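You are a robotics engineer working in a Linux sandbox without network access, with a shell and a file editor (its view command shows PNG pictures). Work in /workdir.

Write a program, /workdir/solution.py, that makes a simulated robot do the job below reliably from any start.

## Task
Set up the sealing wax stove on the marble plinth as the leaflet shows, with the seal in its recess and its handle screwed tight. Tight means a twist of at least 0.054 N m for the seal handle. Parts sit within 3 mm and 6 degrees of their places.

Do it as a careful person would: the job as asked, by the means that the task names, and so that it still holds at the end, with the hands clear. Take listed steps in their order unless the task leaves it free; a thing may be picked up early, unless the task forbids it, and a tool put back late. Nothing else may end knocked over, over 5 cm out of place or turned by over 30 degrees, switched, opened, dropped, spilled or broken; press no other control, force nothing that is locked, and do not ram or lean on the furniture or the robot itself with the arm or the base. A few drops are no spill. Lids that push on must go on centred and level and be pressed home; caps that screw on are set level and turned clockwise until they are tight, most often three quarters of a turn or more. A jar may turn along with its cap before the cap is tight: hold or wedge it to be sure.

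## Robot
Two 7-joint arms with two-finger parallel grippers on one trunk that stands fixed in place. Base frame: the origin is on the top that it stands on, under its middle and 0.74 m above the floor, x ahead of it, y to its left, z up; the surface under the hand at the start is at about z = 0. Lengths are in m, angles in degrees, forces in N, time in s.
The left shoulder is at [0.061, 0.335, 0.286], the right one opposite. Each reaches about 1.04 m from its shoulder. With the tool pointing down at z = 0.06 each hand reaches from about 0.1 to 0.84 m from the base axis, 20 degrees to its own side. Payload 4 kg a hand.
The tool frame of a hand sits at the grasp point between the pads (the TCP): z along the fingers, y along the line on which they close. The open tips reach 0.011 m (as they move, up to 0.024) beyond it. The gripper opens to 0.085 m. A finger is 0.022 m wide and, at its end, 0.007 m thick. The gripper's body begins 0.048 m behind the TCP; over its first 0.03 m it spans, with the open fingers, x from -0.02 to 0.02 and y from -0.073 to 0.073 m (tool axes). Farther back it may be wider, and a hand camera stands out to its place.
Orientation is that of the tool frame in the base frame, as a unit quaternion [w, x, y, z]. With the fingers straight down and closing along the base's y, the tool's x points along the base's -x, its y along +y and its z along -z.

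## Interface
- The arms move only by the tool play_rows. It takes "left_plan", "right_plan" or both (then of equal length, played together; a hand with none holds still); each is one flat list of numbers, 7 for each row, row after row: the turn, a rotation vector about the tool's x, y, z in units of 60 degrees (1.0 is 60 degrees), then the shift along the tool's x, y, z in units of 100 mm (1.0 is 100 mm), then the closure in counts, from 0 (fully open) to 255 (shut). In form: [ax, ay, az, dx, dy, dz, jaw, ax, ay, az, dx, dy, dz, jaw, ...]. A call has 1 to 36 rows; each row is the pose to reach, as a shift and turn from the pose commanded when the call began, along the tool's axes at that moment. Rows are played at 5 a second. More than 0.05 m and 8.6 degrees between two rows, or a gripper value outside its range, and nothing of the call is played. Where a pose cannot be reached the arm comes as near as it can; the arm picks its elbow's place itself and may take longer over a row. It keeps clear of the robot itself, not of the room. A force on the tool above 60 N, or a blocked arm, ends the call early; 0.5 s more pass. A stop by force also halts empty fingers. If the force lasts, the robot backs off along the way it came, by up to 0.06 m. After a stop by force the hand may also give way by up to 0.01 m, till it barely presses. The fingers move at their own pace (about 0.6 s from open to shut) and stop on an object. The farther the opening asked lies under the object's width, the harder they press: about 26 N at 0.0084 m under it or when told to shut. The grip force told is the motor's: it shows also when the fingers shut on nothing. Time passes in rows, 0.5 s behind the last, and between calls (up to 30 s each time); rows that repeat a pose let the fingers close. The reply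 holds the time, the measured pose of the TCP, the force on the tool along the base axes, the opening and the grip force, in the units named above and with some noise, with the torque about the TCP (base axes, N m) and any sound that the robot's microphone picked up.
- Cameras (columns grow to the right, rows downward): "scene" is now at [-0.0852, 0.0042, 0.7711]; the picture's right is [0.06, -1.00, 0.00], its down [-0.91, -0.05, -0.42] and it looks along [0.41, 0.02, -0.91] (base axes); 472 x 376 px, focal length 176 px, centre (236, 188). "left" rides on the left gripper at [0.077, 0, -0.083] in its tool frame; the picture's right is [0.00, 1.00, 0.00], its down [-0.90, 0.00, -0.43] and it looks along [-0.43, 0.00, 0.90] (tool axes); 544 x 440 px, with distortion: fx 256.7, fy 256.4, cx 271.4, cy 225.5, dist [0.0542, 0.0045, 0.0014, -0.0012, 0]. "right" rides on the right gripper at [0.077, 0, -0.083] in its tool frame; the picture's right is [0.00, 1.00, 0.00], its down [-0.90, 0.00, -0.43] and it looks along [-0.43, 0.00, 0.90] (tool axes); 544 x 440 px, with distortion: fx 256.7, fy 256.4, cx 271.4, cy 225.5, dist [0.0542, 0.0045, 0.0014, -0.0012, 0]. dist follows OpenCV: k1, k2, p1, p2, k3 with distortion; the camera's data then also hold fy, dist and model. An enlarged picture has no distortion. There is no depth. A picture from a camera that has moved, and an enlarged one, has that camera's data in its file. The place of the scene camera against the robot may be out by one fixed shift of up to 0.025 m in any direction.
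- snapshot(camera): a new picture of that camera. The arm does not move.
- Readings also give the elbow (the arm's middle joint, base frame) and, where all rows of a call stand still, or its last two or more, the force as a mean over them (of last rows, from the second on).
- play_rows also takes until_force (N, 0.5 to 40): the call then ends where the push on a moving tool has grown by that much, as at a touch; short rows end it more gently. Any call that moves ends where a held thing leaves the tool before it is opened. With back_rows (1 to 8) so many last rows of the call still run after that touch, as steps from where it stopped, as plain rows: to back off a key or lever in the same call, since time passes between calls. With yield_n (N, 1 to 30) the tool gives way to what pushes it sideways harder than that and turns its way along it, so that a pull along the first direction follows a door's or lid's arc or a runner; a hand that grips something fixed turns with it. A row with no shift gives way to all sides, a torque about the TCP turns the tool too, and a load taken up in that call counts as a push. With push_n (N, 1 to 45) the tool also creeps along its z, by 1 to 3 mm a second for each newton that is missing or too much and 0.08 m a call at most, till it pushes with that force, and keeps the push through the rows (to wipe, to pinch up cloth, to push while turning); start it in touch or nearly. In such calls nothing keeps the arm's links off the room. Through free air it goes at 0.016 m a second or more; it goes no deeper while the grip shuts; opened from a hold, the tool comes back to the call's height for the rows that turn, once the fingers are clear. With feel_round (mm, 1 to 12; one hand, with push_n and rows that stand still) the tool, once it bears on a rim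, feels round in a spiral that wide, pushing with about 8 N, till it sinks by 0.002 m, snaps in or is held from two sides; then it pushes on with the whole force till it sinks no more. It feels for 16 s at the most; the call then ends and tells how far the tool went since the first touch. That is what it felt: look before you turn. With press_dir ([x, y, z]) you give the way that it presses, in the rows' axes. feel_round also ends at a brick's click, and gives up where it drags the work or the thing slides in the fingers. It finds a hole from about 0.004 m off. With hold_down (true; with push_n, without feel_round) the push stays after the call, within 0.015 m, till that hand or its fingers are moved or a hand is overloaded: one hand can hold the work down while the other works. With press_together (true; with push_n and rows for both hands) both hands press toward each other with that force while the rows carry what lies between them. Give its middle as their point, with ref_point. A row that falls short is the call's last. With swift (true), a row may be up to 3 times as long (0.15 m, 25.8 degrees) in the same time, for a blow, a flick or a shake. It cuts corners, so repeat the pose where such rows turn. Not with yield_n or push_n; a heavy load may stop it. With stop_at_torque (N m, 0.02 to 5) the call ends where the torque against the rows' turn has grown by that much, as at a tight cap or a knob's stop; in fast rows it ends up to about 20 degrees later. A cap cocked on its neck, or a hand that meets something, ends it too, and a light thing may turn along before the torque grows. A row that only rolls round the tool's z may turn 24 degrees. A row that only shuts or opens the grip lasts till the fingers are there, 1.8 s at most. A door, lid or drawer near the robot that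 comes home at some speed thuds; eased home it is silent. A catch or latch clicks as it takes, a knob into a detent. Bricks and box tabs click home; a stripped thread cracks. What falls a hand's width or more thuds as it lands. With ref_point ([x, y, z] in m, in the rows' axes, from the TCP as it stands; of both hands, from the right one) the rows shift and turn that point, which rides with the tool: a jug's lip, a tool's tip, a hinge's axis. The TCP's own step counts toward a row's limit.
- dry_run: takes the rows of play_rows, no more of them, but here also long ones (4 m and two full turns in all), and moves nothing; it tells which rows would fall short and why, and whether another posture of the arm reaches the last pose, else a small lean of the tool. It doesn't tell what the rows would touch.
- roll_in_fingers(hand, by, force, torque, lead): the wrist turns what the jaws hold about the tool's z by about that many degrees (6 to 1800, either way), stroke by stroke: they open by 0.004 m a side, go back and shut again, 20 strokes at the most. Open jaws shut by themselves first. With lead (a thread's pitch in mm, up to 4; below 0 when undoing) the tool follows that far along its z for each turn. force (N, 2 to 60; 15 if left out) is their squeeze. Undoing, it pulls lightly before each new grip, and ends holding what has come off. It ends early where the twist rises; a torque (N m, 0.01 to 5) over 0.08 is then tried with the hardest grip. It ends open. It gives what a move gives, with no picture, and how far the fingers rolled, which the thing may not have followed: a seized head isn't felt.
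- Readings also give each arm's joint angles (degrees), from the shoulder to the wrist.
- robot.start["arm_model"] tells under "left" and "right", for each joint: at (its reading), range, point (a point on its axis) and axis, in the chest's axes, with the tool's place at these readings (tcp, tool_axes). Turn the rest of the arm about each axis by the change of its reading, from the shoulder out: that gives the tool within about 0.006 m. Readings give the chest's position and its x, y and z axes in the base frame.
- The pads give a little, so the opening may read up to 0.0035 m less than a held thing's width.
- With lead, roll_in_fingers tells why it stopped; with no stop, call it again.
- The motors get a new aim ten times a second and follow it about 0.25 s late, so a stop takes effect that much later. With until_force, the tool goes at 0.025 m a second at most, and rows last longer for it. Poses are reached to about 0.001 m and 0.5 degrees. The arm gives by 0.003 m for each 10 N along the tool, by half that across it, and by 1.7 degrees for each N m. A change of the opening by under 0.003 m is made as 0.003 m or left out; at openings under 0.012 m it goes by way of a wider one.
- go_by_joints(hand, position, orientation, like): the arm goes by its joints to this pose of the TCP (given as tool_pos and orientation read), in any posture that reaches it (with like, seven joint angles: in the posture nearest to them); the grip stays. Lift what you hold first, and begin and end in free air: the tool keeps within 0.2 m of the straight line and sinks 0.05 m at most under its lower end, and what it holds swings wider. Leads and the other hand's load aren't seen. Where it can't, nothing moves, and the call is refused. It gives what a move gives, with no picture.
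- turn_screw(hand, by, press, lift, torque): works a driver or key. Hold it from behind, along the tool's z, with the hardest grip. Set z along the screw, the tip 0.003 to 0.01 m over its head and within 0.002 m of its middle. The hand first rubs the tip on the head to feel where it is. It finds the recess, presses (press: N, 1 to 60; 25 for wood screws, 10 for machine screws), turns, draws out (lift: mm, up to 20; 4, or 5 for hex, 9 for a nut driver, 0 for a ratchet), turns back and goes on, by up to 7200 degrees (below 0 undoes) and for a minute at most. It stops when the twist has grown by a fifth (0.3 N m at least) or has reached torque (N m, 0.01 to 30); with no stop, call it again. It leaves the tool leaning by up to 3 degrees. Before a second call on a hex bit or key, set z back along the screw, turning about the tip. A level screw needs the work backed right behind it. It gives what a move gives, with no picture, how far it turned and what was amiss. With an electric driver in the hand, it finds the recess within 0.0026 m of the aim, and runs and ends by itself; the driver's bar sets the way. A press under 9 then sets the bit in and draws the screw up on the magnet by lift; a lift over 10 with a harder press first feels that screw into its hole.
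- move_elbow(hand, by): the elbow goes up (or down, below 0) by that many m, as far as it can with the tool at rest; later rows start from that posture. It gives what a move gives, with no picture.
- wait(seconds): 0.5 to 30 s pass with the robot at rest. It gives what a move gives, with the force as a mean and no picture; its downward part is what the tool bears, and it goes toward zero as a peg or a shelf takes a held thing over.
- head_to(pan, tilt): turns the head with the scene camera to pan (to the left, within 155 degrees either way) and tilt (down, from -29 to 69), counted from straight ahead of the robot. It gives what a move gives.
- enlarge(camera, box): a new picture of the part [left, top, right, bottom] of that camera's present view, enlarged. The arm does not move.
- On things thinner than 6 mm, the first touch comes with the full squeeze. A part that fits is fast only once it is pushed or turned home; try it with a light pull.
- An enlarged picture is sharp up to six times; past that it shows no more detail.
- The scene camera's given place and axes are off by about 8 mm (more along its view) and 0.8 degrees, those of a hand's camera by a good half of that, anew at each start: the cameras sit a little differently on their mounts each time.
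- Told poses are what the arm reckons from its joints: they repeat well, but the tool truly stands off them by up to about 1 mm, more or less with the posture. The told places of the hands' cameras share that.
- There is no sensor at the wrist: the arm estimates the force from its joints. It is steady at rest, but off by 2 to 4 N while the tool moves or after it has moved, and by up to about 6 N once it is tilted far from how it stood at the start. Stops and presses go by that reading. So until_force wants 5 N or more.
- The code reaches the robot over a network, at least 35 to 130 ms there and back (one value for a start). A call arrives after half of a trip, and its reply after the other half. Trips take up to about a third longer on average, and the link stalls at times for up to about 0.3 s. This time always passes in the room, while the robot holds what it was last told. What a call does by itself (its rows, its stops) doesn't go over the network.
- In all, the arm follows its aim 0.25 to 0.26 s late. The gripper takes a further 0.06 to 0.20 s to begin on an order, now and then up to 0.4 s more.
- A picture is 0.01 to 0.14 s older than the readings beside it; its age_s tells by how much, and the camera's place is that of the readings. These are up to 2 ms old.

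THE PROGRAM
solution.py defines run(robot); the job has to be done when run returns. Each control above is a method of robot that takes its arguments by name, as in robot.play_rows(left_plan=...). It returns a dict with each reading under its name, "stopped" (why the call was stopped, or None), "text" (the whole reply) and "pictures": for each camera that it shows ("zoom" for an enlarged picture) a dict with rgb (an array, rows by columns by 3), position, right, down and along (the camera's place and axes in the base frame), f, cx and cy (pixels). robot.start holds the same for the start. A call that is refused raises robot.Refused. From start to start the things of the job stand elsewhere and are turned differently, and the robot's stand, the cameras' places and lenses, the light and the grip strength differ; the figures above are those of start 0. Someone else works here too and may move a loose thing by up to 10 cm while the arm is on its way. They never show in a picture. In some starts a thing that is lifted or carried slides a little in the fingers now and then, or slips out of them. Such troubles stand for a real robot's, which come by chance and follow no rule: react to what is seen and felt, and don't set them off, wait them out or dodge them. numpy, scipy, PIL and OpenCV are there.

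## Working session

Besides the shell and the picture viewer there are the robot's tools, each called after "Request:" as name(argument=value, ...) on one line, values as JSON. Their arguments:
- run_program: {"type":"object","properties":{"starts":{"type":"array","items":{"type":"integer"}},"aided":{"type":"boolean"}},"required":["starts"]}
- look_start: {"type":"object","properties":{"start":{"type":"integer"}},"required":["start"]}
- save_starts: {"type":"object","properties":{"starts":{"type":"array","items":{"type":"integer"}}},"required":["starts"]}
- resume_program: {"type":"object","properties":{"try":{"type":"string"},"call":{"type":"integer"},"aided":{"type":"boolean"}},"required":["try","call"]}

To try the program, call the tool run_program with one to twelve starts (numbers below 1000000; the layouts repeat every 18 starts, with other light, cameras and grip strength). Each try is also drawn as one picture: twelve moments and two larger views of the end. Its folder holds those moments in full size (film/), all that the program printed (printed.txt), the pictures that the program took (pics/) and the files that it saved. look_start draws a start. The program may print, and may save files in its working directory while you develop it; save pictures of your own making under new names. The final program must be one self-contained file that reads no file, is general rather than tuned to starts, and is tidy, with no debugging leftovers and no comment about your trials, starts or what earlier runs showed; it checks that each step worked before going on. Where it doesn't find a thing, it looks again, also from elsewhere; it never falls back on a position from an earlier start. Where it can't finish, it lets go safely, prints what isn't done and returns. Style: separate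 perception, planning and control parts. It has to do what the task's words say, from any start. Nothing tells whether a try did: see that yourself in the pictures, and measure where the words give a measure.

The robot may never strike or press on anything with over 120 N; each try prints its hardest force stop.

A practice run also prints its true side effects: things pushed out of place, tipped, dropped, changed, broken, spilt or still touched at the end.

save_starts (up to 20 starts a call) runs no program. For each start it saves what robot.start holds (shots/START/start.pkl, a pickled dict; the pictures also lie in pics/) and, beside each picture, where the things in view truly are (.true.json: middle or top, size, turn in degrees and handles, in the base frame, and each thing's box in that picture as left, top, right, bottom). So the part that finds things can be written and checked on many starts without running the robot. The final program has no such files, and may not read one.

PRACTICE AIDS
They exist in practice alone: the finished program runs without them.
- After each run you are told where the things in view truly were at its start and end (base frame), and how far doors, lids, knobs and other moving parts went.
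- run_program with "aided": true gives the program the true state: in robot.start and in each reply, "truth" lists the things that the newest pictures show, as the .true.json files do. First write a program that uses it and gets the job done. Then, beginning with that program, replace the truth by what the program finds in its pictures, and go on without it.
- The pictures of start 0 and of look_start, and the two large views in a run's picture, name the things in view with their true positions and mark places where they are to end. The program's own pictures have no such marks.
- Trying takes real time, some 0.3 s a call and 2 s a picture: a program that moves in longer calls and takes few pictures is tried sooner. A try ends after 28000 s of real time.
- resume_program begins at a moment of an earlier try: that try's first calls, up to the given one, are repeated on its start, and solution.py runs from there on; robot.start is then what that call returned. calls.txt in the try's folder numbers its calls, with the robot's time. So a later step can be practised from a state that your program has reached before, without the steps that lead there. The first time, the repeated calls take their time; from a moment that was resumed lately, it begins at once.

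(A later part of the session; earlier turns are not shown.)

```bash
cd /workdir && cat src/20_perception.py src/25_scene.py
```

```text
# ======================================================================================
# Perception: fitting the shapes to the edges in the hand cameras' pictures
# ======================================================================================

# Tones are (brightness, red over blue, green over both) as logarithms, counted from the board's blue.
TONES = {
    BLUE: ((-2.0, -0.5, -0.12), (0.9, 0.28, 0.12)),
    WHITE: ((0.2, 0.33, -0.10), (3.0, 0.92, 0.10)),
    DARK: ((-3.0, 0.25, -0.12), (0.3, 0.85, 0.10)),
    BRASS: ((-2.0, 0.10, 0.11), (3.0, 4.00, 2.00)),
    WOOD: ((-2.0, 0.85, -0.16), (0.7, 1.90, 0.04)),
    TAN: ((0.0, 0.90, 0.02), (3.0, 1.70, 0.17)),
    PURPLE: ((-2.0, -0.2, -2.00), (1.0, 0.90, -0.20)),
    MIRROR: ((-9.0, -9.0, -9.00), (9.0, 9.00, 9.00)),
}
TONE_SOFTNESS = np.array([0.4, 0.16, 0.06], np.float32)
CAMERA_MOUNT = at(77, 0, -83) @ turn(Y, -25.4) @ turn(Z, 90)
PICTURE_SIZE, PICTURE_MIDDLE = np.array([544, 440]), np.array([271.4, 225.5])
PICTURE_FOCAL, PICTURE_BULGE = 256.5, 0.0542

Edges = namedtuple("Edges", "points pixels normals colours outline weights")


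def tones(rgb):
    red, green, blue = cv2.split(np.log(rgb + np.float32(4)))
    return cv2.merge([green, red - blue, green - (red + blue) / 2])


def board_blue(rgb):
    """The tone of the board in a picture of which it fills a good part."""
    all_tones = tones(cv2.blur(rgb.astype(np.float32), (3, 3))).reshape(-1, 3)
    return np.median(all_tones[all_tones[:, 1] < np.percentile(all_tones[:, 1], 8) + 0.15], 0)


def sample(image, pixels):
    flat = pixels.astype(np.float32).reshape(len(pixels), -1, 2)
    values = cv2.remap(image, flat, None, cv2.INTER_LINEAR, borderMode=cv2.BORDER_REPLICATE)
    return values.reshape(pixels.shape[:-1] + image.shape[2:])


def contrast(a, b):
    """How plainly two colours differ, from 0 to 1."""
    difference = length(a - b) / (length(a + b) / 2 + 30)
    return difference ** 2 / (difference ** 2 + 0.1 ** 2)


@dataclass
class Camera:
    """What is learnt about a hand's camera: its pose on the tool and the board's tone in it."""
    mount: np.ndarray
    blue: np.ndarray = None

    def box(self, tool, point, radius):
        """The part of the picture that shows a ball about point, or None if that is out of view."""
        x, y, depth = carry(inverse(tool @ self.mount), point)
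        if depth < 0.03:
            return None
        slant = np.array([x, y]) / depth
        middle = PICTURE_MIDDLE + PICTURE_FOCAL * slant * (1 + PICTURE_BULGE * slant @ slant)
        size = PICTURE_FOCAL * radius / depth
        if (middle < size / 2).any() or (middle > PICTURE_SIZE - size / 2).any():
            return None
        half = np.clip(size * (1 + slant @ slant / 2), 37, 180) * np.array([1.23, 1])
        middle = np.clip(middle, half + 1, PICTURE_SIZE - half - 1)
        return [*(middle - half), *(middle + half)]


class View:
    """An enlarged picture, with the pose of the camera that took it."""

    def __init__(self, picture, camera, tool, gap=None):
        self.pose = tool @ camera.mount
        self.eye, self.into = self.pose[:3, 3], inverse(self.pose)
        self.focal, self.centre = float(picture["f"]), np.array([picture["cx"], picture["cy"]], float)
        self.rgb = cv2.GaussianBlur(picture["rgb"].astype(np.float32), (0, 0), 0.8)
        self.size, self.blue, self.maps = np.array(self.rgb.shape[1::-1]), camera.blue, {}
        self.open = np.ones(self.rgb.shape[:2], np.uint8)
        for solid in fingers(gap) + PALM[:1] if gap is not None else []:
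            corners = self.project(carry(tool, solid.surface(1.0)))
            cv2.fillConvexPoly(self.open, cv2.convexHull(corners.astype(np.int32)), 0)
        self.open = cv2.erode(self.open, np.ones((7, 7), np.uint8))

    def project(self, points):
        local = carry(self.into, points)
        return self.focal * local[..., :2] / np.maximum(local[..., 2:], 0.01) + self.centre

    def onto_level(self, pixels, height):
        """Where the rays of the pixels meet a level."""
        slant = (np.asarray(pixels) - self.centre) / self.focal
        rays = slant @ self.pose[:3, :2].T + self.pose[:3, 2]
        return self.eye + rays * (height - self.eye[2]) / np.minimum(rays[..., 2:], -0.05)

    def scale(self, point):
        """Pixels a metre at this point."""
        return self.focal / max(carry(self.into, point)[2], 0.01)

    def shows(self, pixels):
        column, row = np.clip(pixels, 0, self.size - 1).astype(int).T
        return ((pixels > 2) & (pixels < self.size - 3)).all(1) & (self.open[row, column] > 0)

    def likeness(self, colour):
        """How much each pixel looks like the colour, from 0 to 1."""
        if colour not in self.maps:
            low, high = np.array(TONES[colour], np.float32)
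            tone = tones(self.rgb) - self.blue
            inside = np.minimum(tone - low, high - tone) / TONE_SOFTNESS
            self.maps[colour] = np.clip(inside.min(2) + 0.5, 0, 1).astype(np.float32)
        return self.maps[colour]

    @cached_property
    def glare(self):
        """How far each pixel is washed out to white, as polished metal may be."""
        return np.clip((self.rgb[..., :2].min(2) - 225) / 20, 0, 1)

    def speck(self, point):
        """By what share the darkest spot close to the point is darker than what lies round it."""
        offsets = np.array(list(product(np.arange(-6, 6.1, 0.25), repeat=2)))
        patch = sample(self.rgb, self.project(point) + offsets * MM * self.scale(point)).mean(1).reshape(49, 49)
        patch = cv2.GaussianBlur(patch, (0, 0), 1)
        filled = cv2.morphologyEx(patch, cv2.MORPH_CLOSE, np.ones((13, 13)))
        return (1 - patch / filled)[12:-12, 12:-12].max()

    def own_colour(self, colours, pixels):
        result = np.zeros(pixels.shape[:-1], np.float32)
        for colour in set(colours):
            result[colours == colour] = sample(self.likeness(colour), pixels[colours == colour])
        return result

    def edges(self, shape, pose, others=()):
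        """The shape's edge points that should show in this picture."""
        points, tangents, outward, colours, outline = shape.edges(carry(inverse(pose), self.eye))
        points, tangents, outward = carry(pose, points), tangents @ pose[:3, :3].T, outward @ pose[:3, :3].T
        pixels = self.project(points)
        along, out = (self.project(points + MM * d) - pixels for d in (tangents, outward))
        normals = unit(along[:, ::-1] * [1, -1])
        normals *= np.where((normals * out).sum(1) < 0, -1, 1)[:, None]
        middle, shown = carry(pose, shape.middle), self.shows(pixels)
        for other in others:
            if length(other.middle - middle) < other.shape.radius + shape.radius + 0.06:
                shown[shown] = ~meets(other, points[shown], self.eye - points[shown])
        foreshortening = np.minimum(length(along) / (self.scale(middle) * MM), 1)
        weights = foreshortening * np.where(outline, 1, 0.4) * np.where(colours == MIRROR, 0.3, 1)
        return Edges(*(c[shown] for c in (points, pixels, normals, colours, outline, weights)))

    def evidence(self, edges, pixels, side):
        """How well each edge point is borne out at the pixels, looking side pixels to either side."""
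        step = side * edges.normals[:, None]
        inner, outer = pixels - step, pixels + step
        own, other = self.own_colour(edges.colours, inner), self.own_colour(edges.colours, outer)
        own = np.maximum(own, sample(self.glare, inner) * (edges.colours == BRASS)[:, None])
        colour = own * (1 - 0.5 * other * edges.outline[:, None])
        return contrast(sample(self.rgb, inner), sample(self.rgb, outer)) * (0.1 + 0.9 * colour)

    def slide(self, shape, pose, reach, others=()):
        """The best score of the shape when moved across the picture by up to reach, and that move."""
        edges, scale = self.edges(shape, pose, others), self.scale(carry(pose, shape.middle))
        if len(edges.points) < 12:
            return 0.0, np.zeros(3)
        edges = Edges(*(column[::1 + len(edges.points) // 130] for column in edges))
        side = max(1.5, min(0.06 * shape.radius, reach / 2) * scale)
        steps = side * np.arange(-(count := int(reach * scale / side + 0.5)), count + 1)
        moves = np.stack(np.meshgrid(steps, steps), -1).reshape(-1, 2)
        scores = edges.weights @ self.evidence(edges, edges.pixels[:, None] + moves, side)
        scores *= (1 - 0.05 * (length(moves) / (reach * scale)) ** 2) / (edges.weights.sum() + 3)
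        return scores.max(), self.pose[:3, :2] @ moves[scores.argmax()] / scale

    def nearest_edges(self, edges, reach):
        """For each edge point: how many pixels outward the picture's edge lies, and how plain it is."""
        count, side = int(reach / 0.6) + 2, 1.2
        offsets = 0.6 * np.arange(-count, count + 1)
        pixels = edges.pixels[:, None] + offsets[:, None] * edges.normals[:, None]
        across, along = side * edges.normals[:, None], 1.5 * edges.normals[:, None, ::-1] * [1, -1]
        inner, outer = (sum(sample(self.rgb, pixels + sign * across + k * along) for k in (-1, 0, 1)) / 3
                        for sign in (-1, 1))
        slope = length(inner - outer)
        peak = (slope[:, 1:-1] >= slope[:, :-2]) & (slope[:, 1:-1] > slope[:, 2:])
        plain = np.sqrt(contrast(inner, outer) * self.evidence(edges, pixels, 3.0))[:, 1:-1] * peak
        best = (plain * np.exp(-(offsets[1:-1] / reach) ** 2)).argmax(1)
        rows = np.arange(len(best))
        before, top, after = (slope[rows, best + k] for k in range(3))
        fine = np.clip((before - after) / (2 * (before - 2 * top + after) - 1e-6), -0.5, 0.5)
        return offsets[best + 1] + 0.6 * fine, plain[rows, best]

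    def support(self, shape, pose, others=()):
        """The share of the shape's edges that the picture shows where they should be."""
        edges = self.edges(shape, pose, others)
        if len(edges.points) < 12:
            return None
        near = max(1.0, 0.45 * MM * self.scale(carry(pose, shape.middle)))
        offsets, plain = self.nearest_edges(edges, 2 * near)
        return edges.weights @ (plain * np.exp(-(offsets / near) ** 2 / 2)) / (edges.weights.sum() + 3)

    @cached_property
    def ridges(self):
        """The pixels on the picture's edges, and how plain each is."""
        grey = np.log(cv2.GaussianBlur(self.rgb, (0, 0), 0.8).mean(2) + 25)
        slopes = [cv2.Sobel(grey, cv2.CV_32F, *order, scale=1 / 8) for order in ((1, 0), (0, 1))]
        steepness = np.hypot(*slopes)
        faintest = 1e4 * max(0.008, 2.5 * np.median(steepness))
        lines = cv2.Canny(*(np.int16(1e4 * slope) for slope in slopes), faintest, 1.7 * faintest, L2gradient=True)
        rows, columns = np.nonzero(lines * self.open)
        return np.c_[columns, rows], np.tanh(steepness[rows, columns] / 0.025)

    def explained(self, shape, pose, others=()):
        """The share of the picture's edges of the shape's colour near it that the shape accounts for."""
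        edges, middle = self.edges(shape, pose, others), carry(pose, shape.middle)
        pixels, plain = self.ridges
        coloured = cv2.dilate(self.likeness(shape.solids[0].colour), np.ones((5, 5)))[pixels[:, 1], pixels[:, 0]]
        near = (length(pixels - self.project(middle)) < 1.5 * shape.radius * self.scale(middle)) & (coloured > 0.5)
        offsets = (pixels[near, None] - edges.pixels) / (MM * self.scale(middle))
        across = (offsets * edges.normals).sum(2)
        match = np.exp(-(across / 0.8) ** 2 - (length(offsets) / 2.5) ** 4).max(1, initial=0)
        return plain[near] @ match / (plain[near].sum() + 1)


Fit = namedtuple("Fit", "pose support")


def fit(shape, guess, views, slack, reach=0.0, others=(), axes=np.eye(3)):
    """The pose near guess at which the shape's edges lie on those in the views.

    slack says how far the pose is likely to lie from guess: along the three axes (mm) and about
    them (degrees). All views but the last may be off by a shift of their own, as the arm is.
    """
    pose, start = guess, carry(guess, shape.middle)
    shifts = np.array([view.slide(shape, guess, reach, others)[1] if reach else np.zeros(3) for view in views])
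    pose, shifts = shift(shifts[-1]) @ pose, shifts - shifts[-1]
    stiffness = np.kron(np.eye(2), axes.T) / (np.asarray(slack) * np.repeat([MM, np.pi / 180], 3))[:, None]
    count = 3 + 3 * len(views)
    for width in np.array([2.2, 1.6, 1.1, 0.8, 0.6, 0.5]) * MM * (1 + shape.radius / 0.05):
        middle, sights = carry(pose, shape.middle), []
        for k, view in enumerate(views):
            edges = view.edges(shape, shift(shifts[k]) @ pose, others)
            if len(edges.points) >= 12:
                pixels = max(2.0, width * view.scale(middle))
                offsets, plain = view.nearest_edges(edges, pixels)
                gradient = np.stack([((view.project(edges.points + 1e-5 * axis) - edges.pixels) * edges.normals).sum(1)
                                     for axis in (X, Y, Z)], 1) / 1e-5
                rows = np.zeros((len(offsets), count + 3))
                rows[:, :6] = np.hstack([gradient, np.cross(edges.points - middle - shifts[k], gradient)])
                rows[:, 6 + 3 * k:9 + 3 * k] = gradient
                weights = edges.weights * plain * 60 / (edges.weights.sum() + 30)
                sights.append((rows[:, :count], offsets, weights, pixels / 3))
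        prior = np.eye(count) / (1.5 * MM)
        prior[:6, :6] = stiffness
        strayed = np.r_[middle - start, np.radians(rotation_vector(pose @ inverse(guess))), shifts[:-1].ravel()]
        step = np.zeros(count)
        for softness in (2, 1.4, 1, 1):
            normal, pull = prior.T @ prior, -prior.T @ prior @ strayed
            for rows, offsets, weights, noise in sights:
                weighted = rows.T * weights / (1 + ((offsets - rows @ step) / (softness * noise)) ** 2) ** 2
                normal, pull = normal + weighted @ rows, pull + weighted @ offsets
            step = np.linalg.solve(normal, pull)
        pose = shift(step[:3]) @ turn_about(middle, np.degrees(step[3:6])) @ pose
        shifts[:-1] += step[6:].reshape(-1, 3)
    supports = [view.support(shape, shift(offset) @ pose, others) for view, offset in zip(views, shifts)]
    return Fit(pose, [support or 0.0 for support in supports])


def calibrate(picture, camera, gap):
    """The camera's true pose on the tool, from where the open finger pads show in its picture."""
    view = View(picture, camera, np.eye(4))
    shape = Shape("pads", pads(gap))
    guesses = [shift(depth * MM * view.pose[:3, 2]) for depth in range(-16, 17, 4)]
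    found = max((fit(shape, guess, [view], (10, 10, 10, 0.5, 0.5, 0.5), 10 * MM) for guess in guesses),
                key=lambda found: found.support[0])
    return inverse(found.pose) @ camera.mount, found.support[0]


# The heights (mm) at which parts rest on these, and in the plinth's holes; a pillar's pin hangs down into its holder.
FLOORS = {PLINTH: [(PLINTH.solids[0], 35), (PLINTH.holes[1], 29)] + [(hole, 26) for hole in PLINTH.holes[2:]],
          STAND: [(STAND.solids[0], 23)], REST: [(REST.solids[0], 23)], HOLDER: [(HOLDER.solids[0], 13)]}
# The leaflet leans back behind the board. Along its foot run the upright lines of its sides, frames and grey panel.
LEAFLET_FACE, LEAFLET_WIDTH = at(158, 0, 0) @ turn(Y, 27), 420
LEAFLET_LINES = [210, 200, 0, -57, -172, -200, -210]  # mm to the left of its middle


class Scene:
    """What is known to be on the table, and how to find a thing among the rest."""

    def __init__(self):
        self.board, self.leaflet, self.things = None, None, []

    def find_board(self, views):
        """Places the board and its fittings; tells whether the views bear them out."""
        points = []
        for view in views:
            blue = ((view.likeness(BLUE) > 0.5) * view.open).astype(np.uint8)
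            rows, columns = np.nonzero(cv2.morphologyEx(blue, cv2.MORPH_OPEN, np.ones((15, 15))))
            points.append(view.onto_level(np.c_[columns, rows], BOARD_TOP))
        middle, size, angle = cv2.minAreaRect(np.vstack(points)[:, :2].astype(np.float32))
        guess = shift([*middle, 0]) @ turn(Z, wrap(angle + 90 * (size[0] > size[1]), 180))
        pose = fit(BOARD, guess, views, (30, 30, 0.5, 0.1, 0.1, 3)).pose

        def score(board):
            return np.mean([max(view.slide(shape, board @ place, 8 * MM)[0] for view in views)
                            for shape, place in FITTINGS])

        self.board = Thing(BOARD, max((pose, pose @ turn(Z, 180)), key=score))
        self.things = [Thing(shape, self.board.pose @ place) for shape, place in FITTINGS]
        self.leaflet = self.find_leaflet(views)
        return score(self.board.pose)

    def find_leaflet(self, views):
        """Places the leaflet by its upright lines; if they don't show, it counts as filling all its possible room."""
        face = shift(self.board.pose[:3, 3]) @ LEAFLET_FACE
        strip = carry(face, np.array(list(product([0], range(-400, 401), range(30, 70, 3)))) * MM)
        lines = np.zeros(797)
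        for view in views:
            pixels = view.project(strip)
            grey = np.where(view.shows(pixels), np.log(sample(view.rgb, pixels).mean(1) + 25), np.nan).reshape(801, -1)
            lines = np.maximum(lines, np.nan_to_num(np.tanh(abs(grey[4:] - grey[:-4]) / 0.06)).mean(1))
        middles = np.arange(-150, 151)
        scores = lines[398 + middles[:, None] + LEAFLET_LINES].mean(1)
        middle, doubt = (middles[scores.argmax()], 8) if scores.max() > 0.2 else (0, 110)
        body = Block(WHITE, (40, LEAFLET_WIDTH + 2 * doubt, 300), at(20, 0, 150))
        return Thing(Shape("leaflet", [body]), face @ at(0, middle, 0))

    def record(self, thing, pose, views):
        thing.pose, thing.views = pose, views
        self.things = self.others(thing) + [thing]

    def others(self, *left_out):
        return [thing for thing in self.things if thing not in left_out]

    def on_board(self, points, margin=0.0):
        local = carry(inverse(self.board.pose), points)
        return (abs(local[..., :2]) < BOARD.solids[0].half[:2] - margin).all(-1)

    def on_table(self, points):
        """Whether the points are on the table, and not where the leaflet stands."""
        x, y, _ = np.moveaxis(points - self.board.pose[:3, 3], -1, 0)
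        behind = (x > 0.165) & (abs(points[..., 1] - self.leaflet.middle[1]) < (LEAFLET_WIDTH / 2 + 15) * MM)
        return (x > -0.37) & (x < 0.35) & (abs(y) < 0.8) & ~behind

    def floors(self, points):
        """The height of the table, or of the board or a flat top on it, under each point."""
        heights = BOARD_TOP * self.on_board(points)
        for thing in self.things:
            for solid, height in FLOORS.get(thing.shape, []):
                local = carry(inverse(thing.pose), points) * [1, 1, 0] + (20 if thing.shape is PLINTH else 9) * MM * Z
                heights = np.where(solid.distance(local) < 0, height * MM, heights)
        return heights

    def seats(self, shape):
        """The poses in which the shape would sit in the plinth, or on what is seated there."""
        return [thing.pose @ place for thing in self.things if thing.shape is PLINTH
                for seated, place in STEPS if seated is shape]

    def near_step(self, point, radius):
        """Whether the floor's height changes within radius of the point."""
        around = point + np.array([carry(turn(Z, yaw), (radius + 3 * MM) * X) for yaw in range(0, 360, 20)])
        return np.ptp(self.floors(np.vstack([around, point]))) > 0

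    def patches(self, shape, view, others):
        """The pixels that look most like the shape's mark, and belong to none of the others."""
        colour, _, radius = shape.mark
        grid = np.stack(np.meshgrid(*map(np.arange, view.size)), -1)
        places = view.onto_level(grid, BOARD_TOP)
        free = view.open * (self.on_board(places, 3 * MM) if colour == WHITE else self.on_table(places))
        for other in others:
            for solid in other.shape.solids:
                if solid.colour == colour or (solid.colour, colour) == (TAN, BRASS):
                    corners = view.project(carry(other.pose, solid.surface(0.01)))
                    cv2.fillConvexPoly(free, cv2.convexHull(corners.astype(np.int32)), 0)
        free = cv2.erode(free, np.ones((5, 5)))
        size = radius * MM * view.scale(places[tuple(view.size[::-1] // 2)])
        likeness = cv2.morphologyEx(view.likeness(colour), cv2.MORPH_CLOSE, np.ones((int(0.8 * size) | 1,) * 2)) * free
        response = cv2.GaussianBlur(likeness, (0, 0), 0.6 * size) - cv2.GaussianBlur(likeness, (0, 0), 1.3 * size)
        peaks = (response >= cv2.dilate(response, np.ones((int(size) | 1,) * 2))) & (response > 0.06)
        return grid[peaks][np.argsort(-response[peaks])[:7]]

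    def guesses(self, shape, view, pixel, step):
        """The poses in which the shape may lie with its mark at this pixel."""
        mark, place = np.array(shape.mark[1]) * MM, view.onto_level(pixel, 2 * BOARD_TOP)
        floor = self.floors(place) if shape is not PLINTH else BOARD_TOP
        leans = shape.leans if self.near_step(place, 1.5 * shape.radius) else ()
        for tilt, spin in [*product(shape.rests, [0]), *leans]:
            rest = turn(Y, -tilt) @ turn(Z, spin)
            height = floor + carry(rest, mark)[2] - carry(rest, shape.skin)[:, 2].min()
            period = 360 if tilt % 180 else 360 / shape.order if shape.order else step
            for yaw in spread(0, period, step):
                yield shift(view.onto_level(pixel, height)) @ turn(Z, yaw) @ rest @ shift(-mark)

    def free_places(self, view, others):
        """Places 25 mm apart all over the floors in view, where none of the others is."""
        grid = np.array(list(product(span(-0.05, 0.7, 0.025), span(-0.9, 0.9, 0.025), [0])))
        grid = grid[self.on_table(grid) & view.shows(view.project(grid))]
        grid[:, 2] = self.floors(grid)
        return grid[np.min([other.distance(grid + 10 * MM * Z) for other in others], 0) > 4 * MM]

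    def spot(self, shape, views, others):
        """Rough poses at which the shape may be, the likeliest first."""
        found, step = [], 9 if shape is PLINTH else 24
        for view in views:
            groups = [self.guesses(shape, view, pixel, step) for pixel in self.patches(shape, view, others)]
            if shape is TEA_LIGHT:  # only its outline tells it from the white table and plinth
                groups.append(map(shift, self.free_places(view, others)))
            for guesses in groups:
                slides = [(*view.slide(shape, guess, 0.6 * shape.radius), guess) for guess in guesses]
                score, offset, guess = max(slides, key=lambda slide: slide[0])
                found.append((score, shift(offset) @ guess))
        distinct = []
        for _, pose in sorted(found, key=lambda entry: -entry[0]):
            middle = carry(pose, shape.middle)
            if all(length(middle - carry(other, shape.middle)) > min(shape.radius, 0.03) for other in distinct):
                distinct.append(pose)
        return distinct

    def recognise(self, shape, rough, views, others):
        """How the shape lies near a rough pose, whichever way round, by enlarged views of that place."""
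        mark = np.array(shape.mark[1]) * MM
        pixel = views[-1].project(carry(rough, mark))
        guesses = list(self.guesses(shape, views[-1], pixel, 6 if shape is PLINTH else 12))
        reach = 6 * MM + 0.2 * shape.radius
        scores = [sum(view.slide(shape, guess, reach)[0] for view in views) for guess in guesses]
        ranked = [guesses[k] for k in np.argsort(scores)[::-1]]
        tilts = [round(guess[2, 2], 2) for guess in ranked]
        best = [guess for k, guess in enumerate(ranked) if tilts[:k].count(tilts[k]) < 2]
        best += [seat for seat in self.seats(shape) if length(views[-1].project(carry(seat, mark)) - pixel)
                 < shape.radius * views[-1].scale(seat[:3, 3])]

        def merit(found):
            return np.mean([support * view.explained(shape, found.pose, others)
                            for view, support in zip(views, found.support)])

        return max((self.settle(shape, guess, views, others) for guess in [rough] + best), key=merit)

    def settle(self, shape, guess, views, others):
        """Fits a thing at rest: freely at first, then on its floor, and flat unless it leans on a step."""
        reach = 6 * MM + 0.2 * shape.radius
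        if shape is PLINTH:
            guess = shift([*guess[:2, 3], BOARD_TOP]) @ turn(Z, heading(guess[:3, 0]))
            close = fit(shape, guess, views, (3, 3, 0.5, 0.2, 0.2, 2), 0, others)
            far = fit(shape, guess, views, (20, 20, 0.5, 0.2, 0.2, 15), reach, others)
            return far if far.support[-1] > close.support[-1] + 0.08 else close
        free = Thing(shape, fit(shape, guess, views, (20, 20, 2, 8, 8, 15), reach, others).pose)
        rest = shape.nearest_rest(free.pose[2, :3])
        axis, lean = aligning(free.pose[:3, :3] @ rest, Z)
        flat = Thing(shape, turn_about(free.middle, axis, lean) @ free.pose)
        flat = fit(shape, self.landed(flat, views[-1]), views, (20, 20, 0.4, 0.3, 0.3, 10), 3 * MM, others)
        if not self.may_lean(free, others):
            return flat
        leaning = fit(shape, self.landed(free, views[-1]), views, (20, 20, 0.4, 3, 3, 10), 3 * MM, others)
        nearly_level = rest[2] == 1 and np.radians(lean) * shape.girth < 0.75 * BOARD_TOP
        return leaning if leaning.support[-1] > flat.support[-1] + (0.1 if nearly_level else -0.03) else flat

    def landed(self, thing, view):
        """The thing's pose, moved along the line of sight until it rests on a floor."""
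        drop = min(np.unique(self.floors(carry(thing.pose, thing.shape.skin))) - thing.bottom, key=abs)
        ray = thing.middle - view.eye
        return shift(ray * drop / min(ray[2], -0.5 * length(ray)) * (abs(drop) < 14 * MM)) @ thing.pose

    def may_lean(self, thing, others):
        """Whether there is a step or another thing for it to lean on."""
        skin = carry(thing.pose, thing.shape.skin)
        return self.near_step(thing.middle, thing.shape.radius) or any(
            other.distance(skin).min() < 4 * MM for other in others)

    @staticmethod
    def right_way_round(shape, found, view):
        """The fit, with a tea light turned end for end if the face in view says so: its top has the wick."""
        facing = unit(view.eye - carry(found.pose, shape.middle)) @ found.pose[:3, 2]
        if shape is not TEA_LIGHT or abs(facing) < 0.35:
            return found
        top_in_view = found.pose if facing > 0 else found.pose @ shape.end_for_end
        has_wick = view.speck(carry(top_in_view, WICK)) > 0.1
        return found._replace(pose=top_in_view if has_wick else top_in_view @ shape.end_for_end)

    def is_real(self, shape, found, view, others, expected):
        """Whether the view bears a fit out, and it takes up no other thing's room."""
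        skin = carry(found.pose, shape.skin)
        inside = max(np.mean(other.distance(skin) < -2 * MM) for other in others)
        if shape is TEA_LIGHT and found.pose[2, 2] < 0.5 and any(
                shape.misfit(seat, found.pose)[0] < 8 * MM for seat in self.seats(shape)):
            return False  # without a wick, that is the empty ring
        if expected:
            return found.support[-1] > 0.28 and inside < 0.1
        in_view = view.shows(view.project(skin)).mean() > (0.3 if shape is PLINTH else 0.7)
        return found.support[-1] > (0.4 if shape is HEAD else 0.48) and inside < 0.1 and in_view
```

```bash
cd /workdir && cat src/40_control.py
```

```text
# ======================================================================================
# Control: moving the arms, holding things, and taking pictures
# ======================================================================================

WIDE_OPEN = 85  # mm
TOUCH = 8  # N
WIDE_BOX, FINGER_BOX = [50, 0, 494, 359], [121, 196, 421, 439]


class Trouble(Exception):
    """A step has gone wrong, and may be tried again."""


class Balked(Trouble):
    """The robot wouldn't take a call, or the arm didn't get where it was sent."""


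class Dropped(Trouble):
    """What a hand held is no longer in it."""


class Shifted(Trouble):
    """What a hand holds has slid so far that the fingers have it by another part."""


class Hopeless(Trouble):
    """Trying again won't help."""


class Arm:
    """One arm with its hand and camera. It shares the latest readings with the other arm."""

    def __init__(self, robot, side, readings):
        self.robot, self.side, self.readings = robot, side, readings
        self.chain = Chain(readings["arm_model"][side], readings["chest position"])
        self.camera = Camera(CAMERA_MOUNT)
        self.opening = WIDE_OPEN  # what the jaws are told, in mm
        self.load, self.grip = None, None
        self.at_rest = True

    def reading(self, name):
        return self.readings[f"{self.side}_{name}"]

    @property
    def pose(self):
        w, *vector = self.reading("orientation")
        return shift(self.reading("tool_pos")) @ turn(Rotation.from_quat([*vector, w]).as_rotvec(degrees=True))

    @property
    def joints(self):
        return np.array(self.reading("joint angles"))

    @property
    def gap(self):
        return self.reading("finger_gap")

    def call(self, control, **arguments):
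        try:
            reply = getattr(self.robot, control)(**arguments)
        except self.robot.Refused as refusal:
            raise Balked(f"{control} was refused: {refusal}") from refusal
        self.readings.update(reply)
        return reply

    def act(self, control, **arguments):
        """Makes a call that moves the arm, keeps track of its load, and tells why it was stopped, if it was."""
        stopped = self.call(control, **arguments)["stopped"]
        self.at_rest = False
        if self.load:
            self.load.pose = self.pose @ inverse(self.grip.pose)
            if not self.holds(self.grip.width):
                self.call("wait", seconds=1.0)
                if self.gap > 2 * MM:
                    self.grip = self.grip._replace(width=round(self.gap / MM))
                    raise Shifted("it has slid in the fingers")
                self.load = None
                raise Dropped("it has slipped out of the fingers")
        return stopped

    def holds(self, width):
        return -4.5 < self.gap / MM - width < 2.5

    def rows(self, poses):
        """The poses as the plan of a call that begins now."""
        into, rows, turning = inverse(self.pose), [], np.zeros(3)
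        for pose in poses:
            short = rotation_vector(into @ pose)
            turning = min((short, short - 360 * unit(short)), key=lambda way: length(way - turning))
            rows += [*turning / 60, *(into @ pose)[:3, 3] / 0.1, 255 * (1 - self.opening / 85.5)]
        return {f"{self.side}_plan": [float(value) for value in rows]}

    def follow(self, poses, **options):
        for first in range(0, len(poses), 36):
            if stopped := self.act("play_rows", **self.rows(poses[first:first + 36]), **options):
                return stopped
        return None

    def check_arrival(self, target, stopped):
        distance, angle = apart(self.pose, target)
        if stopped or distance > 6 * MM or angle > 4:
            raise Balked(f"the {self.side} hand fell short of its aim ({stopped})")

    def move_to(self, target):
        self.check_arrival(target, self.follow(line(self.pose, target)))

    def move_joints(self, joints):
        target = self.chain.stance(joints).tool
        orientation = np.roll(Rotation.from_matrix(target[:3, :3]).as_quat(), 1)
        self.check_arrival(target, self.act("go_by_joints", hand=self.side, position=target[:3, 3].tolist(),
                                            orientation=orientation.tolist(), like=joints.tolist()))

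    def creep(self, via, target, step, tolerance):
        """Goes by way of via to the target, but stops at a touch. Tells whether it came within tolerance."""
        poses = line(self.pose, via) + [via] + line(via, target, step)
        for _ in range(2):
            self.follow(poses, until_force=TOUCH)
            if apart(self.pose, target)[0] < tolerance:
                return True
            poses = line(self.pose, target, 2 * MM)
        return False

    def feel_way_in(self):
        """Feels round for the opening on whose rim the load bears, and pushes it down into it."""
        down = [float(value) for value in -self.pose[2, :3]]
        self.act("play_rows", **self.rows([self.pose] * 3), push_n=11, feel_round=4, press_dir=down)

    def roll_till_tight(self, pitch, torque):
        """Screws what is between the fingers down its thread; tells whether the twist rose to the torque."""
        for _ in range(3):
            if stopped := self.act("roll_in_fingers", hand=self.side, by=1800, lead=pitch, force=15, torque=torque):
                return "twist" in stopped
        return False

    def set_jaws(self, opening):
        self.opening = opening
        self.act("play_rows", **self.rows([self.pose] * 2))
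        self.at_rest = True

    def picture(self, box):
        if not self.at_rest:
            self.set_jaws(self.opening)
        return self.call("enlarge", camera=self.side, box=[float(value) for value in box])["pictures"]["zoom"]

    def view(self, box):
        picture = self.picture(box)
        return View(picture, self.camera, self.pose, self.gap)

    def look(self, point, radius):
        """An enlarged view of a ball about point; a wide one if that is out of sight."""
        return self.view(self.camera.box(self.pose, point, radius) or WIDE_BOX)


class Arms:
    """Both arms in the scene. While one works, the other waits at its side of the table."""

    def __init__(self, robot, scene):
        readings = dict(robot.start)
        self.scene, self.by_side = scene, {side: Arm(robot, side, readings) for side in SHOULDERS}
        self.working = "right"

    def __iter__(self):
        return iter(self.by_side.values())

    def other(self, arm):
        return next(other for other in self if other is not arm)

    def free_sides(self):
        """The sides whose hands are empty, the one at work first."""
        return sorted((arm.side for arm in self if not arm.load), key=lambda side: side != self.working)

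    def router(self, arm, opening):
        other = self.other(arm)
        things = obstacles(self.scene, arm.load) + [Thing(hand(round(other.gap / MM)), other.pose)]
        things += other.chain.links(other.joints)
        if arm.load:
            return Router(arm.chain, things, arm.grip.width, carry(inverse(arm.grip.pose), arm.load.shape.skin[::3]))
        return Router(arm.chain, things, min(arm.opening, opening))

    def travel(self, arm, target, opening=None, then=()):
        """Takes a hand to the target, if there is a clear way and the poses in then are in reach from there."""
        opening = arm.opening if opening is None else opening
        router = self.router(arm, opening)
        for headroom in (0, 0.06):
            ends = end_postures(arm.chain, arm.side, arm.joints, target, then)
            way = next(filter(None, (router.route(arm.joints, end, headroom) for end in ends)), None)
            if way is None:
                break
            if opening < arm.opening:
                arm.set_jaws(opening)
            with suppress(Balked):
                for joints in way:
                    arm.move_joints(joints)
                arm.opening = opening
                return True
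        return False

    def park(self, arm):
        target = parking(arm.side, arm.joints)
        if apart(arm.pose, target)[0] > 0.03 and not self.travel(arm, target):
            raise Trouble(f"the {arm.side} arm finds no way to its side")

    def take_turn(self, side):
        arm, self.working = self.by_side[side], side
        self.park(self.other(arm))
        return arm
```

```bash
cd /workdir && cat src/50_job.py
```

```text
# ======================================================================================
# The job: finding the parts, and setting them in their seats in the leaflet's order
# ======================================================================================

THREAD_PITCH, TIGHT = 1.25, 0.15  # mm, N m
HOVER = 12 * MM  # how far a load clears its floor, or the rim of its seat
MOST_MISSES = 2  # of its seat, after which a part is set down and taken anew
PLAIN = 0.58  # a fit with this much support leaves no doubt


class Watcher:
    """Keeps the scene true to what the hand cameras see."""

    def __init__(self, arms, scene):
        self.arms, self.scene = arms, scene
        self.plinth, self.seated = Thing(PLINTH, np.eye(4)), {}

    def survey(self, parts):
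        """Looks over the table with both hands, and finds the board, the plinth and the parts."""
        wide = self.find_board()
        holders = [thing for thing in self.scene.things if thing.shape is HOLDER]
        for pillar, holder in zip([part for part in parts if part.shape is PILLAR], holders):
            self.scene.record(pillar, holder.pose @ at(0, 0, 2), [])
        order = [PILLAR, PLINTH, PLATE, TEA_LIGHT, SPOON, HANDLE, HEAD]
        things = sorted([self.plinth] + parts, key=lambda thing: order.index(thing.shape))
        for thing in [thing for thing in things if thing not in self.scene.things and not self.identify(thing, wide)]:
            thing.pose = self.scene.board.pose
            with suppress(Trouble):
                self.search(thing)

    def find_board(self):
        """Calibrates the cameras and places the board; gives each arm's wide view."""
        pad_pictures = {arm: [arm.picture(FINGER_BOX)] for arm in self.arms}
        for offset in np.array([(0, 0, 0), (0.04, -0.05, 0), (0.04, 0.05, 0)]):
            wide = {}
            for arm in sorted(self.arms, key=lambda arm: abs(arm.pose[1, 3])):
                self.arms.travel(arm, vantage(TABLE_HALVES[arm.side] + offset, 0.43, lean=7))
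            for arm in self.arms:
                picture = arm.picture(WIDE_BOX)
                pad_pictures[arm].append(arm.picture(FINGER_BOX))
                nominal = Camera(CAMERA_MOUNT, board_blue(picture["rgb"]))
                mount, _ = max((calibrate(pads, nominal, arm.gap) for pads in pad_pictures[arm]), key=lambda c: c[1])
                arm.camera = Camera(mount, nominal.blue)
                wide[arm] = View(picture, arm.camera, arm.pose, arm.gap)
            if self.scene.find_board(list(wide.values())) > 0.28:
                return wide
        self.scene.board = None
        raise Trouble("the board isn't to be seen")

    def accept(self, thing, found, views):
        """Records a fit if the views bear it out, for which less will do where the thing was expected."""
        found = self.scene.right_way_round(thing.shape, found, views[-1])
        off, turned = thing.shape.misfit(thing.pose, found.pose)
        expected = thing in self.scene.things and off + turned / 350 < 0.012
        others = self.scene.others(thing, *self.riders(thing))
        if not self.scene.is_real(thing.shape, found, views[-1], others, expected):
            return False
        self.scene.record(thing, found.pose, views)
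        for part, place in self.seated.items():
            part.pose = self.plinth.pose @ place
        return True

    def riders(self, thing):
        return list(self.seated) if thing is self.plinth else []

    def identify(self, thing, wide):
        """Whether the thing is at one of the places that look like it in the arms' wide views."""
        shape, others, sightings = thing.shape, self.scene.others(thing, *self.riders(thing)), []
        for rough in self.scene.spot(shape, list(wide.values()), others)[:4]:
            middle = carry(rough, shape.middle)
            for arm in sorted(wide, key=lambda arm: length(arm.pose[:3, 3] - middle)):
                if box := arm.camera.box(arm.pose, middle, 1.25 * shape.radius + 15 * MM):
                    views = [arm.view(box)]
                    found = self.scene.recognise(shape, rough, views, others)
                    if found.support[0] > PLAIN and self.accept(thing, found, views):
                        return True
                    sightings.append((found, views))
        return any(self.accept(thing, *sighting) for sighting in sorted(sightings, key=lambda s: -s[0].support[0]))

    def search(self, thing):
        """Looks for a thing that isn't where it was, from one lookout after another."""
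        for side, tool in lookouts(self.arms.free_sides, thing.middle):
            arm = self.arms.take_turn(side)
            if self.arms.travel(arm, tool, WIDE_OPEN):
                arm.set_jaws(WIDE_OPEN)
                if self.identify(thing, {arm: arm.view(WIDE_BOX)}):
                    return
        raise Hopeless(f"the {thing.shape.name} isn't to be seen anywhere")

    def lose(self, thing):
        self.scene.things = self.scene.others(thing)

    def know(self, thing):
        if thing not in self.scene.things:
            self.search(thing)

    def locate(self, arm, part):
        """Places a part exactly, from close by."""
        views, others = [arm.look(part.middle, part.shape.radius + 25 * MM)], self.scene.others(part)
        if part in self.seated:
            self.sight_plinth(arm, views[0])
            return
        found = self.scene.settle(part.shape, part.pose, views, others)
        if part.shape is HEAD or found.support[0] < PLAIN:
            if found.support[0] > 0.25 and length(carry(found.pose, part.shape.middle) - part.middle) < 7 * MM:
                views = part.views[-2:] + views
            found = self.scene.recognise(part.shape, part.pose, views, others)
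        if found.support[-1] < 0.4 and self.identify(part, {arm: arm.view(WIDE_BOX)}):
            return
        if not self.accept(part, found, views):
            self.lose(part)
            raise Trouble("it is no longer where it was")

    def sight_plinth(self, arm, view):
        """Places the plinth exactly from a close view."""
        found = self.scene.settle(PLINTH, self.plinth.pose, [view], self.scene.others(self.plinth))
        if not self.accept(self.plinth, found, [view]):
            self.lose(self.plinth)
            self.identify(self.plinth, {arm: arm.view(WIDE_BOX)})
            raise Trouble("the plinth is no longer where it was")

    def sight_load(self, arm, view, resting=False):
        """Finds how the load sits in the fingers."""
        part, others = arm.load, self.scene.others(arm.load)
        axes = turn(Z, heading(arm.pose[:3, 1]) - 90)[:3, :3]
        firm = (2, 0.5, 0.3, 0.5, 0.5, 0.5) if resting else (0.2, 0.2, 0.2, 0.2, 0.2, 0.2)
        found = fit(part.shape, part.pose, [view], firm, 0, others, axes)
        slid = fit(part.shape, part.pose, [view], (1.5, 0.5, 5, 2, 12, 2), 8 * MM, others, axes)
        before, after = (view.project(carry(each.pose, part.shape.skin)) for each in (found, slid))
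        plainly = length(after - before).mean() > 0.7 * MM * view.scale(part.middle)
        part.pose = (slid if plainly and slid.support[0] > max(0.45, found.support[0] + 0.12) else found).pose
        arm.grip = arm.grip._replace(pose=inverse(part.pose) @ arm.pose)

    def observers(self, point, aslant=False):
        """Gives an arm that sees the point from close by, and then one from each other side in turn."""
        yield from [arm for arm in self.arms if length(arm.pose[:3, 3] - point) < 0.14 and not aslant]
        height, leans = (0.14, (25, 35)) if aslant else (0.19, (0, 15))
        for side, tool in vantages(self.arms.free_sides, point, point[2] + height, (90, -90, 0, 180), leans):
            arm = self.arms.take_turn(side)
            if self.arms.travel(arm, tool, WIDE_OPEN):
                yield arm

    def handle_height(self, handle):
        """How far the handle stands above its place on the stud, by a slanting look."""
        for arm in self.observers(handle.middle, aslant=True):
            view = arm.look(handle.middle, HANDLE.radius + 25 * MM)
            self.sight_plinth(arm, view)
            found = fit(HANDLE, handle.pose, [view], (0.3, 0.3, 5, 0.5, 0.5, 0.5), 5 * MM, self.scene.others(handle))
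            if found.support[0] > 0.3:
                return found.pose[2, 3] - handle.pose[2, 3]
        raise Trouble("it isn't to be seen on its stud")

    def is_seated(self, part):
        """Whether a part shows in its seat, at the first look or the second. If not, it counts as loose again."""
        views, others = [], self.scene.others(part)
        for arm in islice(self.observers(part.middle), 2):
            views.append(arm.look(part.middle, part.shape.radius + 35 * MM))
            self.sight_plinth(arm, views[-1])
            found = fit(part.shape, part.pose, views[-1:], (2, 2, 1, 4, 4, 4), 5 * MM, others)
            off, turned = part.shape.misfit(part.pose, self.scene.right_way_round(part.shape, found, views[-1]).pose)
            if found.support[0] > 0.3 and off < 2 * MM and turned < 4.5:
                return True
        del self.seated[part]
        if views:
            self.scene.record(part, fit(part.shape, part.pose, views, (6, 6, 1.5, 12, 12, 12), 8 * MM, others).pose, views)
        return False


class Builder:
    """Carries the steps out, checks each, and tries again where one has gone wrong."""

    def __init__(self, robot):
        self.scene = Scene()
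        self.arms = Arms(robot, self.scene)
        self.watcher = Watcher(self.arms, self.scene)
        self.plinth, self.seated = self.watcher.plinth, self.watcher.seated
        self.steps = {Thing(shape, np.eye(4)): place for shape, place in STEPS}
        self.bad_picks, self.misses, self.fruitless, self.tight = [], 0, 0, False

    def build(self):
        """Works through the steps, and goes back to any that a last look finds undone."""
        self.watcher.survey(list(self.steps))
        for _ in range(3):
            for part, place in self.steps.items():
                if part not in self.seated:
                    self.install(part, place)
            if all(self.watcher.is_seated(part) for part in self.steps if part.shape in (SPOON, PLATE)):
                return

    def install(self, part, place):
        self.bad_picks, self.misses, self.fruitless = [], 0, 0
        for _ in range(20):
            try:
                self.watcher.know(self.plinth)
                if part not in self.scene.things:
                    self.recover(part, place)
                elif part not in self.seated:
                    self.bring(part, place)
                elif part.shape is HANDLE:
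                    self.screw_in(self.fetch(part, place))
                if part in self.seated and self.is_done(part):
                    return
            except Hopeless:
                raise
            except Trouble as trouble:
                print(f"{part.shape.name}: {trouble}")
                if isinstance(trouble, Dropped):
                    self.watcher.lose(part)
                elif isinstance(trouble, Shifted):
                    self.misses = MOST_MISSES
        raise Hopeless(f"the {part.shape.name} won't go into its seat")

    def recover(self, part, place):
        """Finds a lost part again, which may have fallen right into its seat."""
        self.watcher.search(part)
        off, turned = part.shape.misfit(self.plinth.pose @ place, part.pose)
        if off < 5 * MM and turned < 5:
            self.seated[part], part.pose = place, self.plinth.pose @ place

    def is_done(self, part):
        if not self.watcher.is_seated(part):
            return False
        if part.shape is HANDLE:
            self.tight = self.tight and self.watcher.handle_height(part) < 2 * MM
            return self.tight
        return True

    def bring(self, part, place):
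        """One try at the seat. A part that is held badly for it, or keeps missing it, is set down instead."""
        arm = next((arm for arm in self.arms if arm.load), None)
        if not arm:
            arm = self.fetch(part, place)
            arm.move_to(raised(arm.pose, HANDLING[part.shape].depth * MM + HOVER))
        place = self.carry_to_seat(arm, place) if self.misses < MOST_MISSES else None
        if place is None:
            self.set_down(arm)
            return
        self.misses += 1
        if self.insert(arm, place):
            self.seated[part], part.pose = place, self.plinth.pose @ place
            if part.shape is HANDLE:
                self.screw_in(arm)
            else:
                self.let_go(arm, arm.grip.width)

    def plans(self, part, place, arms):
        """Transfers of a lying part: to its seat, or else to where it can be taken anew."""
        joints = {arm.side: arm.joints for arm in arms}
        for goals in (lambda: seat_goals(part.shape, self.plinth.pose @ place), lambda: staging_goals(self.scene, part)):
            untried = (transfer for transfer in transfers(self.scene, part, goals(), joints) if not any(
                side == transfer.side and effort(pick, part.pose @ transfer.grip.pose) < 0.05 for side, pick in self.bad_picks))
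            yield from islice(untried, 5)

    def fetch(self, part, place):
        """Goes to the part, looks at it from close by, and grips it. Gives the arm that has it."""
        looked_from = None
        for _ in range(5):
            for side, grip, _ in self.plans(part, place, self.arms):
                arm, pick = self.arms.take_turn(side), part.pose @ grip.pose
                if looked_from == side and effort(arm.pose, pick @ STAND_OFF) < 0.06:
                    self.pick(arm, part, grip)
                    return arm
                if self.arms.travel(arm, pick @ STAND_OFF, grip.width + FINGER_PLAY, then=[pick]):
                    self.watcher.locate(arm, part)
                    looked_from = side
                    break
                self.bad_picks.append((side, pick))
            else:
                break
        if part not in self.seated:
            self.watcher.lose(part)
        self.bad_picks, self.fruitless = [], self.fruitless + 1
        raise (Trouble if self.fruitless < 3 else Hopeless)(f"no hand can get at the {part.shape.name}")

    def pick(self, arm, part, grip):
        pick, arm.opening = part.pose @ grip.pose, grip.width + FINGER_PLAY
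        arrived = arm.creep(pick @ at(0, 0, -55), pick, 10 * MM, 2 * MM)
        if arrived:
            arm.set_jaws(0)
        if not arrived or not arm.holds(grip.width):
            self.bad_picks.append((arm.side, pick))
            self.let_go(arm, grip.width)
            raise Trouble("the fingers didn't get hold of it")
        arm.load, arm.grip = part, grip._replace(pose=inverse(part.pose) @ arm.pose)
        self.watcher.sight_load(arm, arm.look(part.middle, part.shape.radius + 12 * MM), resting=True)

    def let_go(self, arm, width):
        arm.load = None
        arm.set_jaws(width + FINGER_PLAY)
        arm.move_to(arm.pose @ STAND_OFF)

    def carry_to(self, arm, goals, height):
        """Carries the load to so high above the best of the goals that it can get to, and gives that one."""
        self.arms.take_turn(arm.side)
        for transfer in islice(transfers(self.scene, arm.load, goals, {arm.side: arm.joints}, arm.grip), 4):
            put = transfer.goal @ arm.grip.pose
            if self.arms.travel(arm, raised(put, height), then=[put]):
                return transfer.goal
        return None

    def carry_to_seat(self, arm, place):
        shape = arm.load.shape
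        goal = self.carry_to(arm, seat_goals(shape, self.plinth.pose @ place), HANDLING[shape].depth * MM + HOVER)
        return None if goal is None else inverse(self.plinth.pose) @ goal

    def aim(self, arm, place):
        """The tool pose that seats the load, by a look at both it and the plinth."""
        part = arm.load
        between = (part.middle + carry(self.plinth.pose, place[:3, 3] * [1, 1, 0] + PLINTH_TOP * MM * Z)) / 2
        view = arm.look(between, max(55 * MM, part.shape.radius + 25 * MM))
        self.watcher.sight_load(arm, view)
        self.watcher.sight_plinth(arm, view)
        return self.plinth.pose @ place @ arm.grip.pose

    def insert(self, arm, place):
        """Lowers the load into its seat from above it; tells whether it went in."""
        depth, press = HANDLING[arm.load.shape].depth * MM, HANDLING[arm.load.shape].press * MM
        put = self.aim(arm, place)
        if effort(raised(put, depth + HOVER), arm.pose) > 0.03:
            raise Trouble("it or the plinth has shifted")
        if arm.creep(raised(put, depth + HOVER), raised(put, depth + 7 * MM), 10 * MM, 2 * MM):
            put = self.aim(arm, place)
            if arm.creep(raised(put, depth + 6 * MM), raised(put, -press), 2 * MM, press + depth / 2):
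                return True
            if arm.pose[2, 3] - put[2, 3] < depth + 5 * MM:
                arm.feel_way_in()
            if arm.pose[2, 3] - put[2, 3] < depth / 2:
                return True
        arm.move_to(raised(put, depth + HOVER))
        return False

    def set_down(self, arm):
        """Sets the load down on the open board, to take it anew."""
        part = arm.load
        goal = self.carry_to(arm, staging_goals(self.scene, part), HOVER)
        if goal is None:
            self.misses = 0
            raise Trouble("there is no room to set it down")
        self.watcher.sight_load(arm, arm.look(part.middle, part.shape.radius + 12 * MM))
        landing = raised(arm.pose, BOARD_TOP - part.bottom)
        arm.creep(arm.pose, raised(landing, -8 * MM), 2 * MM, 14 * MM)
        self.let_go(arm, arm.grip.width)
        part.views, self.bad_picks, self.misses = [], [], 0
        self.watcher.locate(arm, part)

    def screw_in(self, arm):
        """Rolls the held handle down its stud until the twist rises."""
        handle, arm.load = arm.load, None
        self.tight = arm.roll_till_tight(THREAD_PITCH, TIGHT)
        self.seated[handle], handle.pose = SCREWED_HOME, self.plinth.pose @ SCREWED_HOME
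        self.let_go(arm, arm.grip.width)

    def withdraw(self):
        """Lays down whatever is still held, and takes both hands clear."""
        for arm in self.arms:
            with suppress(Trouble):
                if arm.load:
                    self.set_down(arm)
        for arm in self.arms:
            with suppress(Trouble):
                self.arms.park(arm)


def run(robot):
    builder = Builder(robot)
    try:
        builder.build()
    except Trouble as trouble:
        print(f"Stopped: {trouble}")
    builder.withdraw()
    loose = dict.fromkeys(part.shape.name for part in builder.steps if part not in builder.seated)
    undone = [f"a {name} isn't in its place" for name in loose]
    undone += [] if builder.tight else ["the seal's handle isn't tight"]
    print(f"Not done: {'; '.join(undone)}." if undone else "The stove is set up and the seal's handle is tight.")
```

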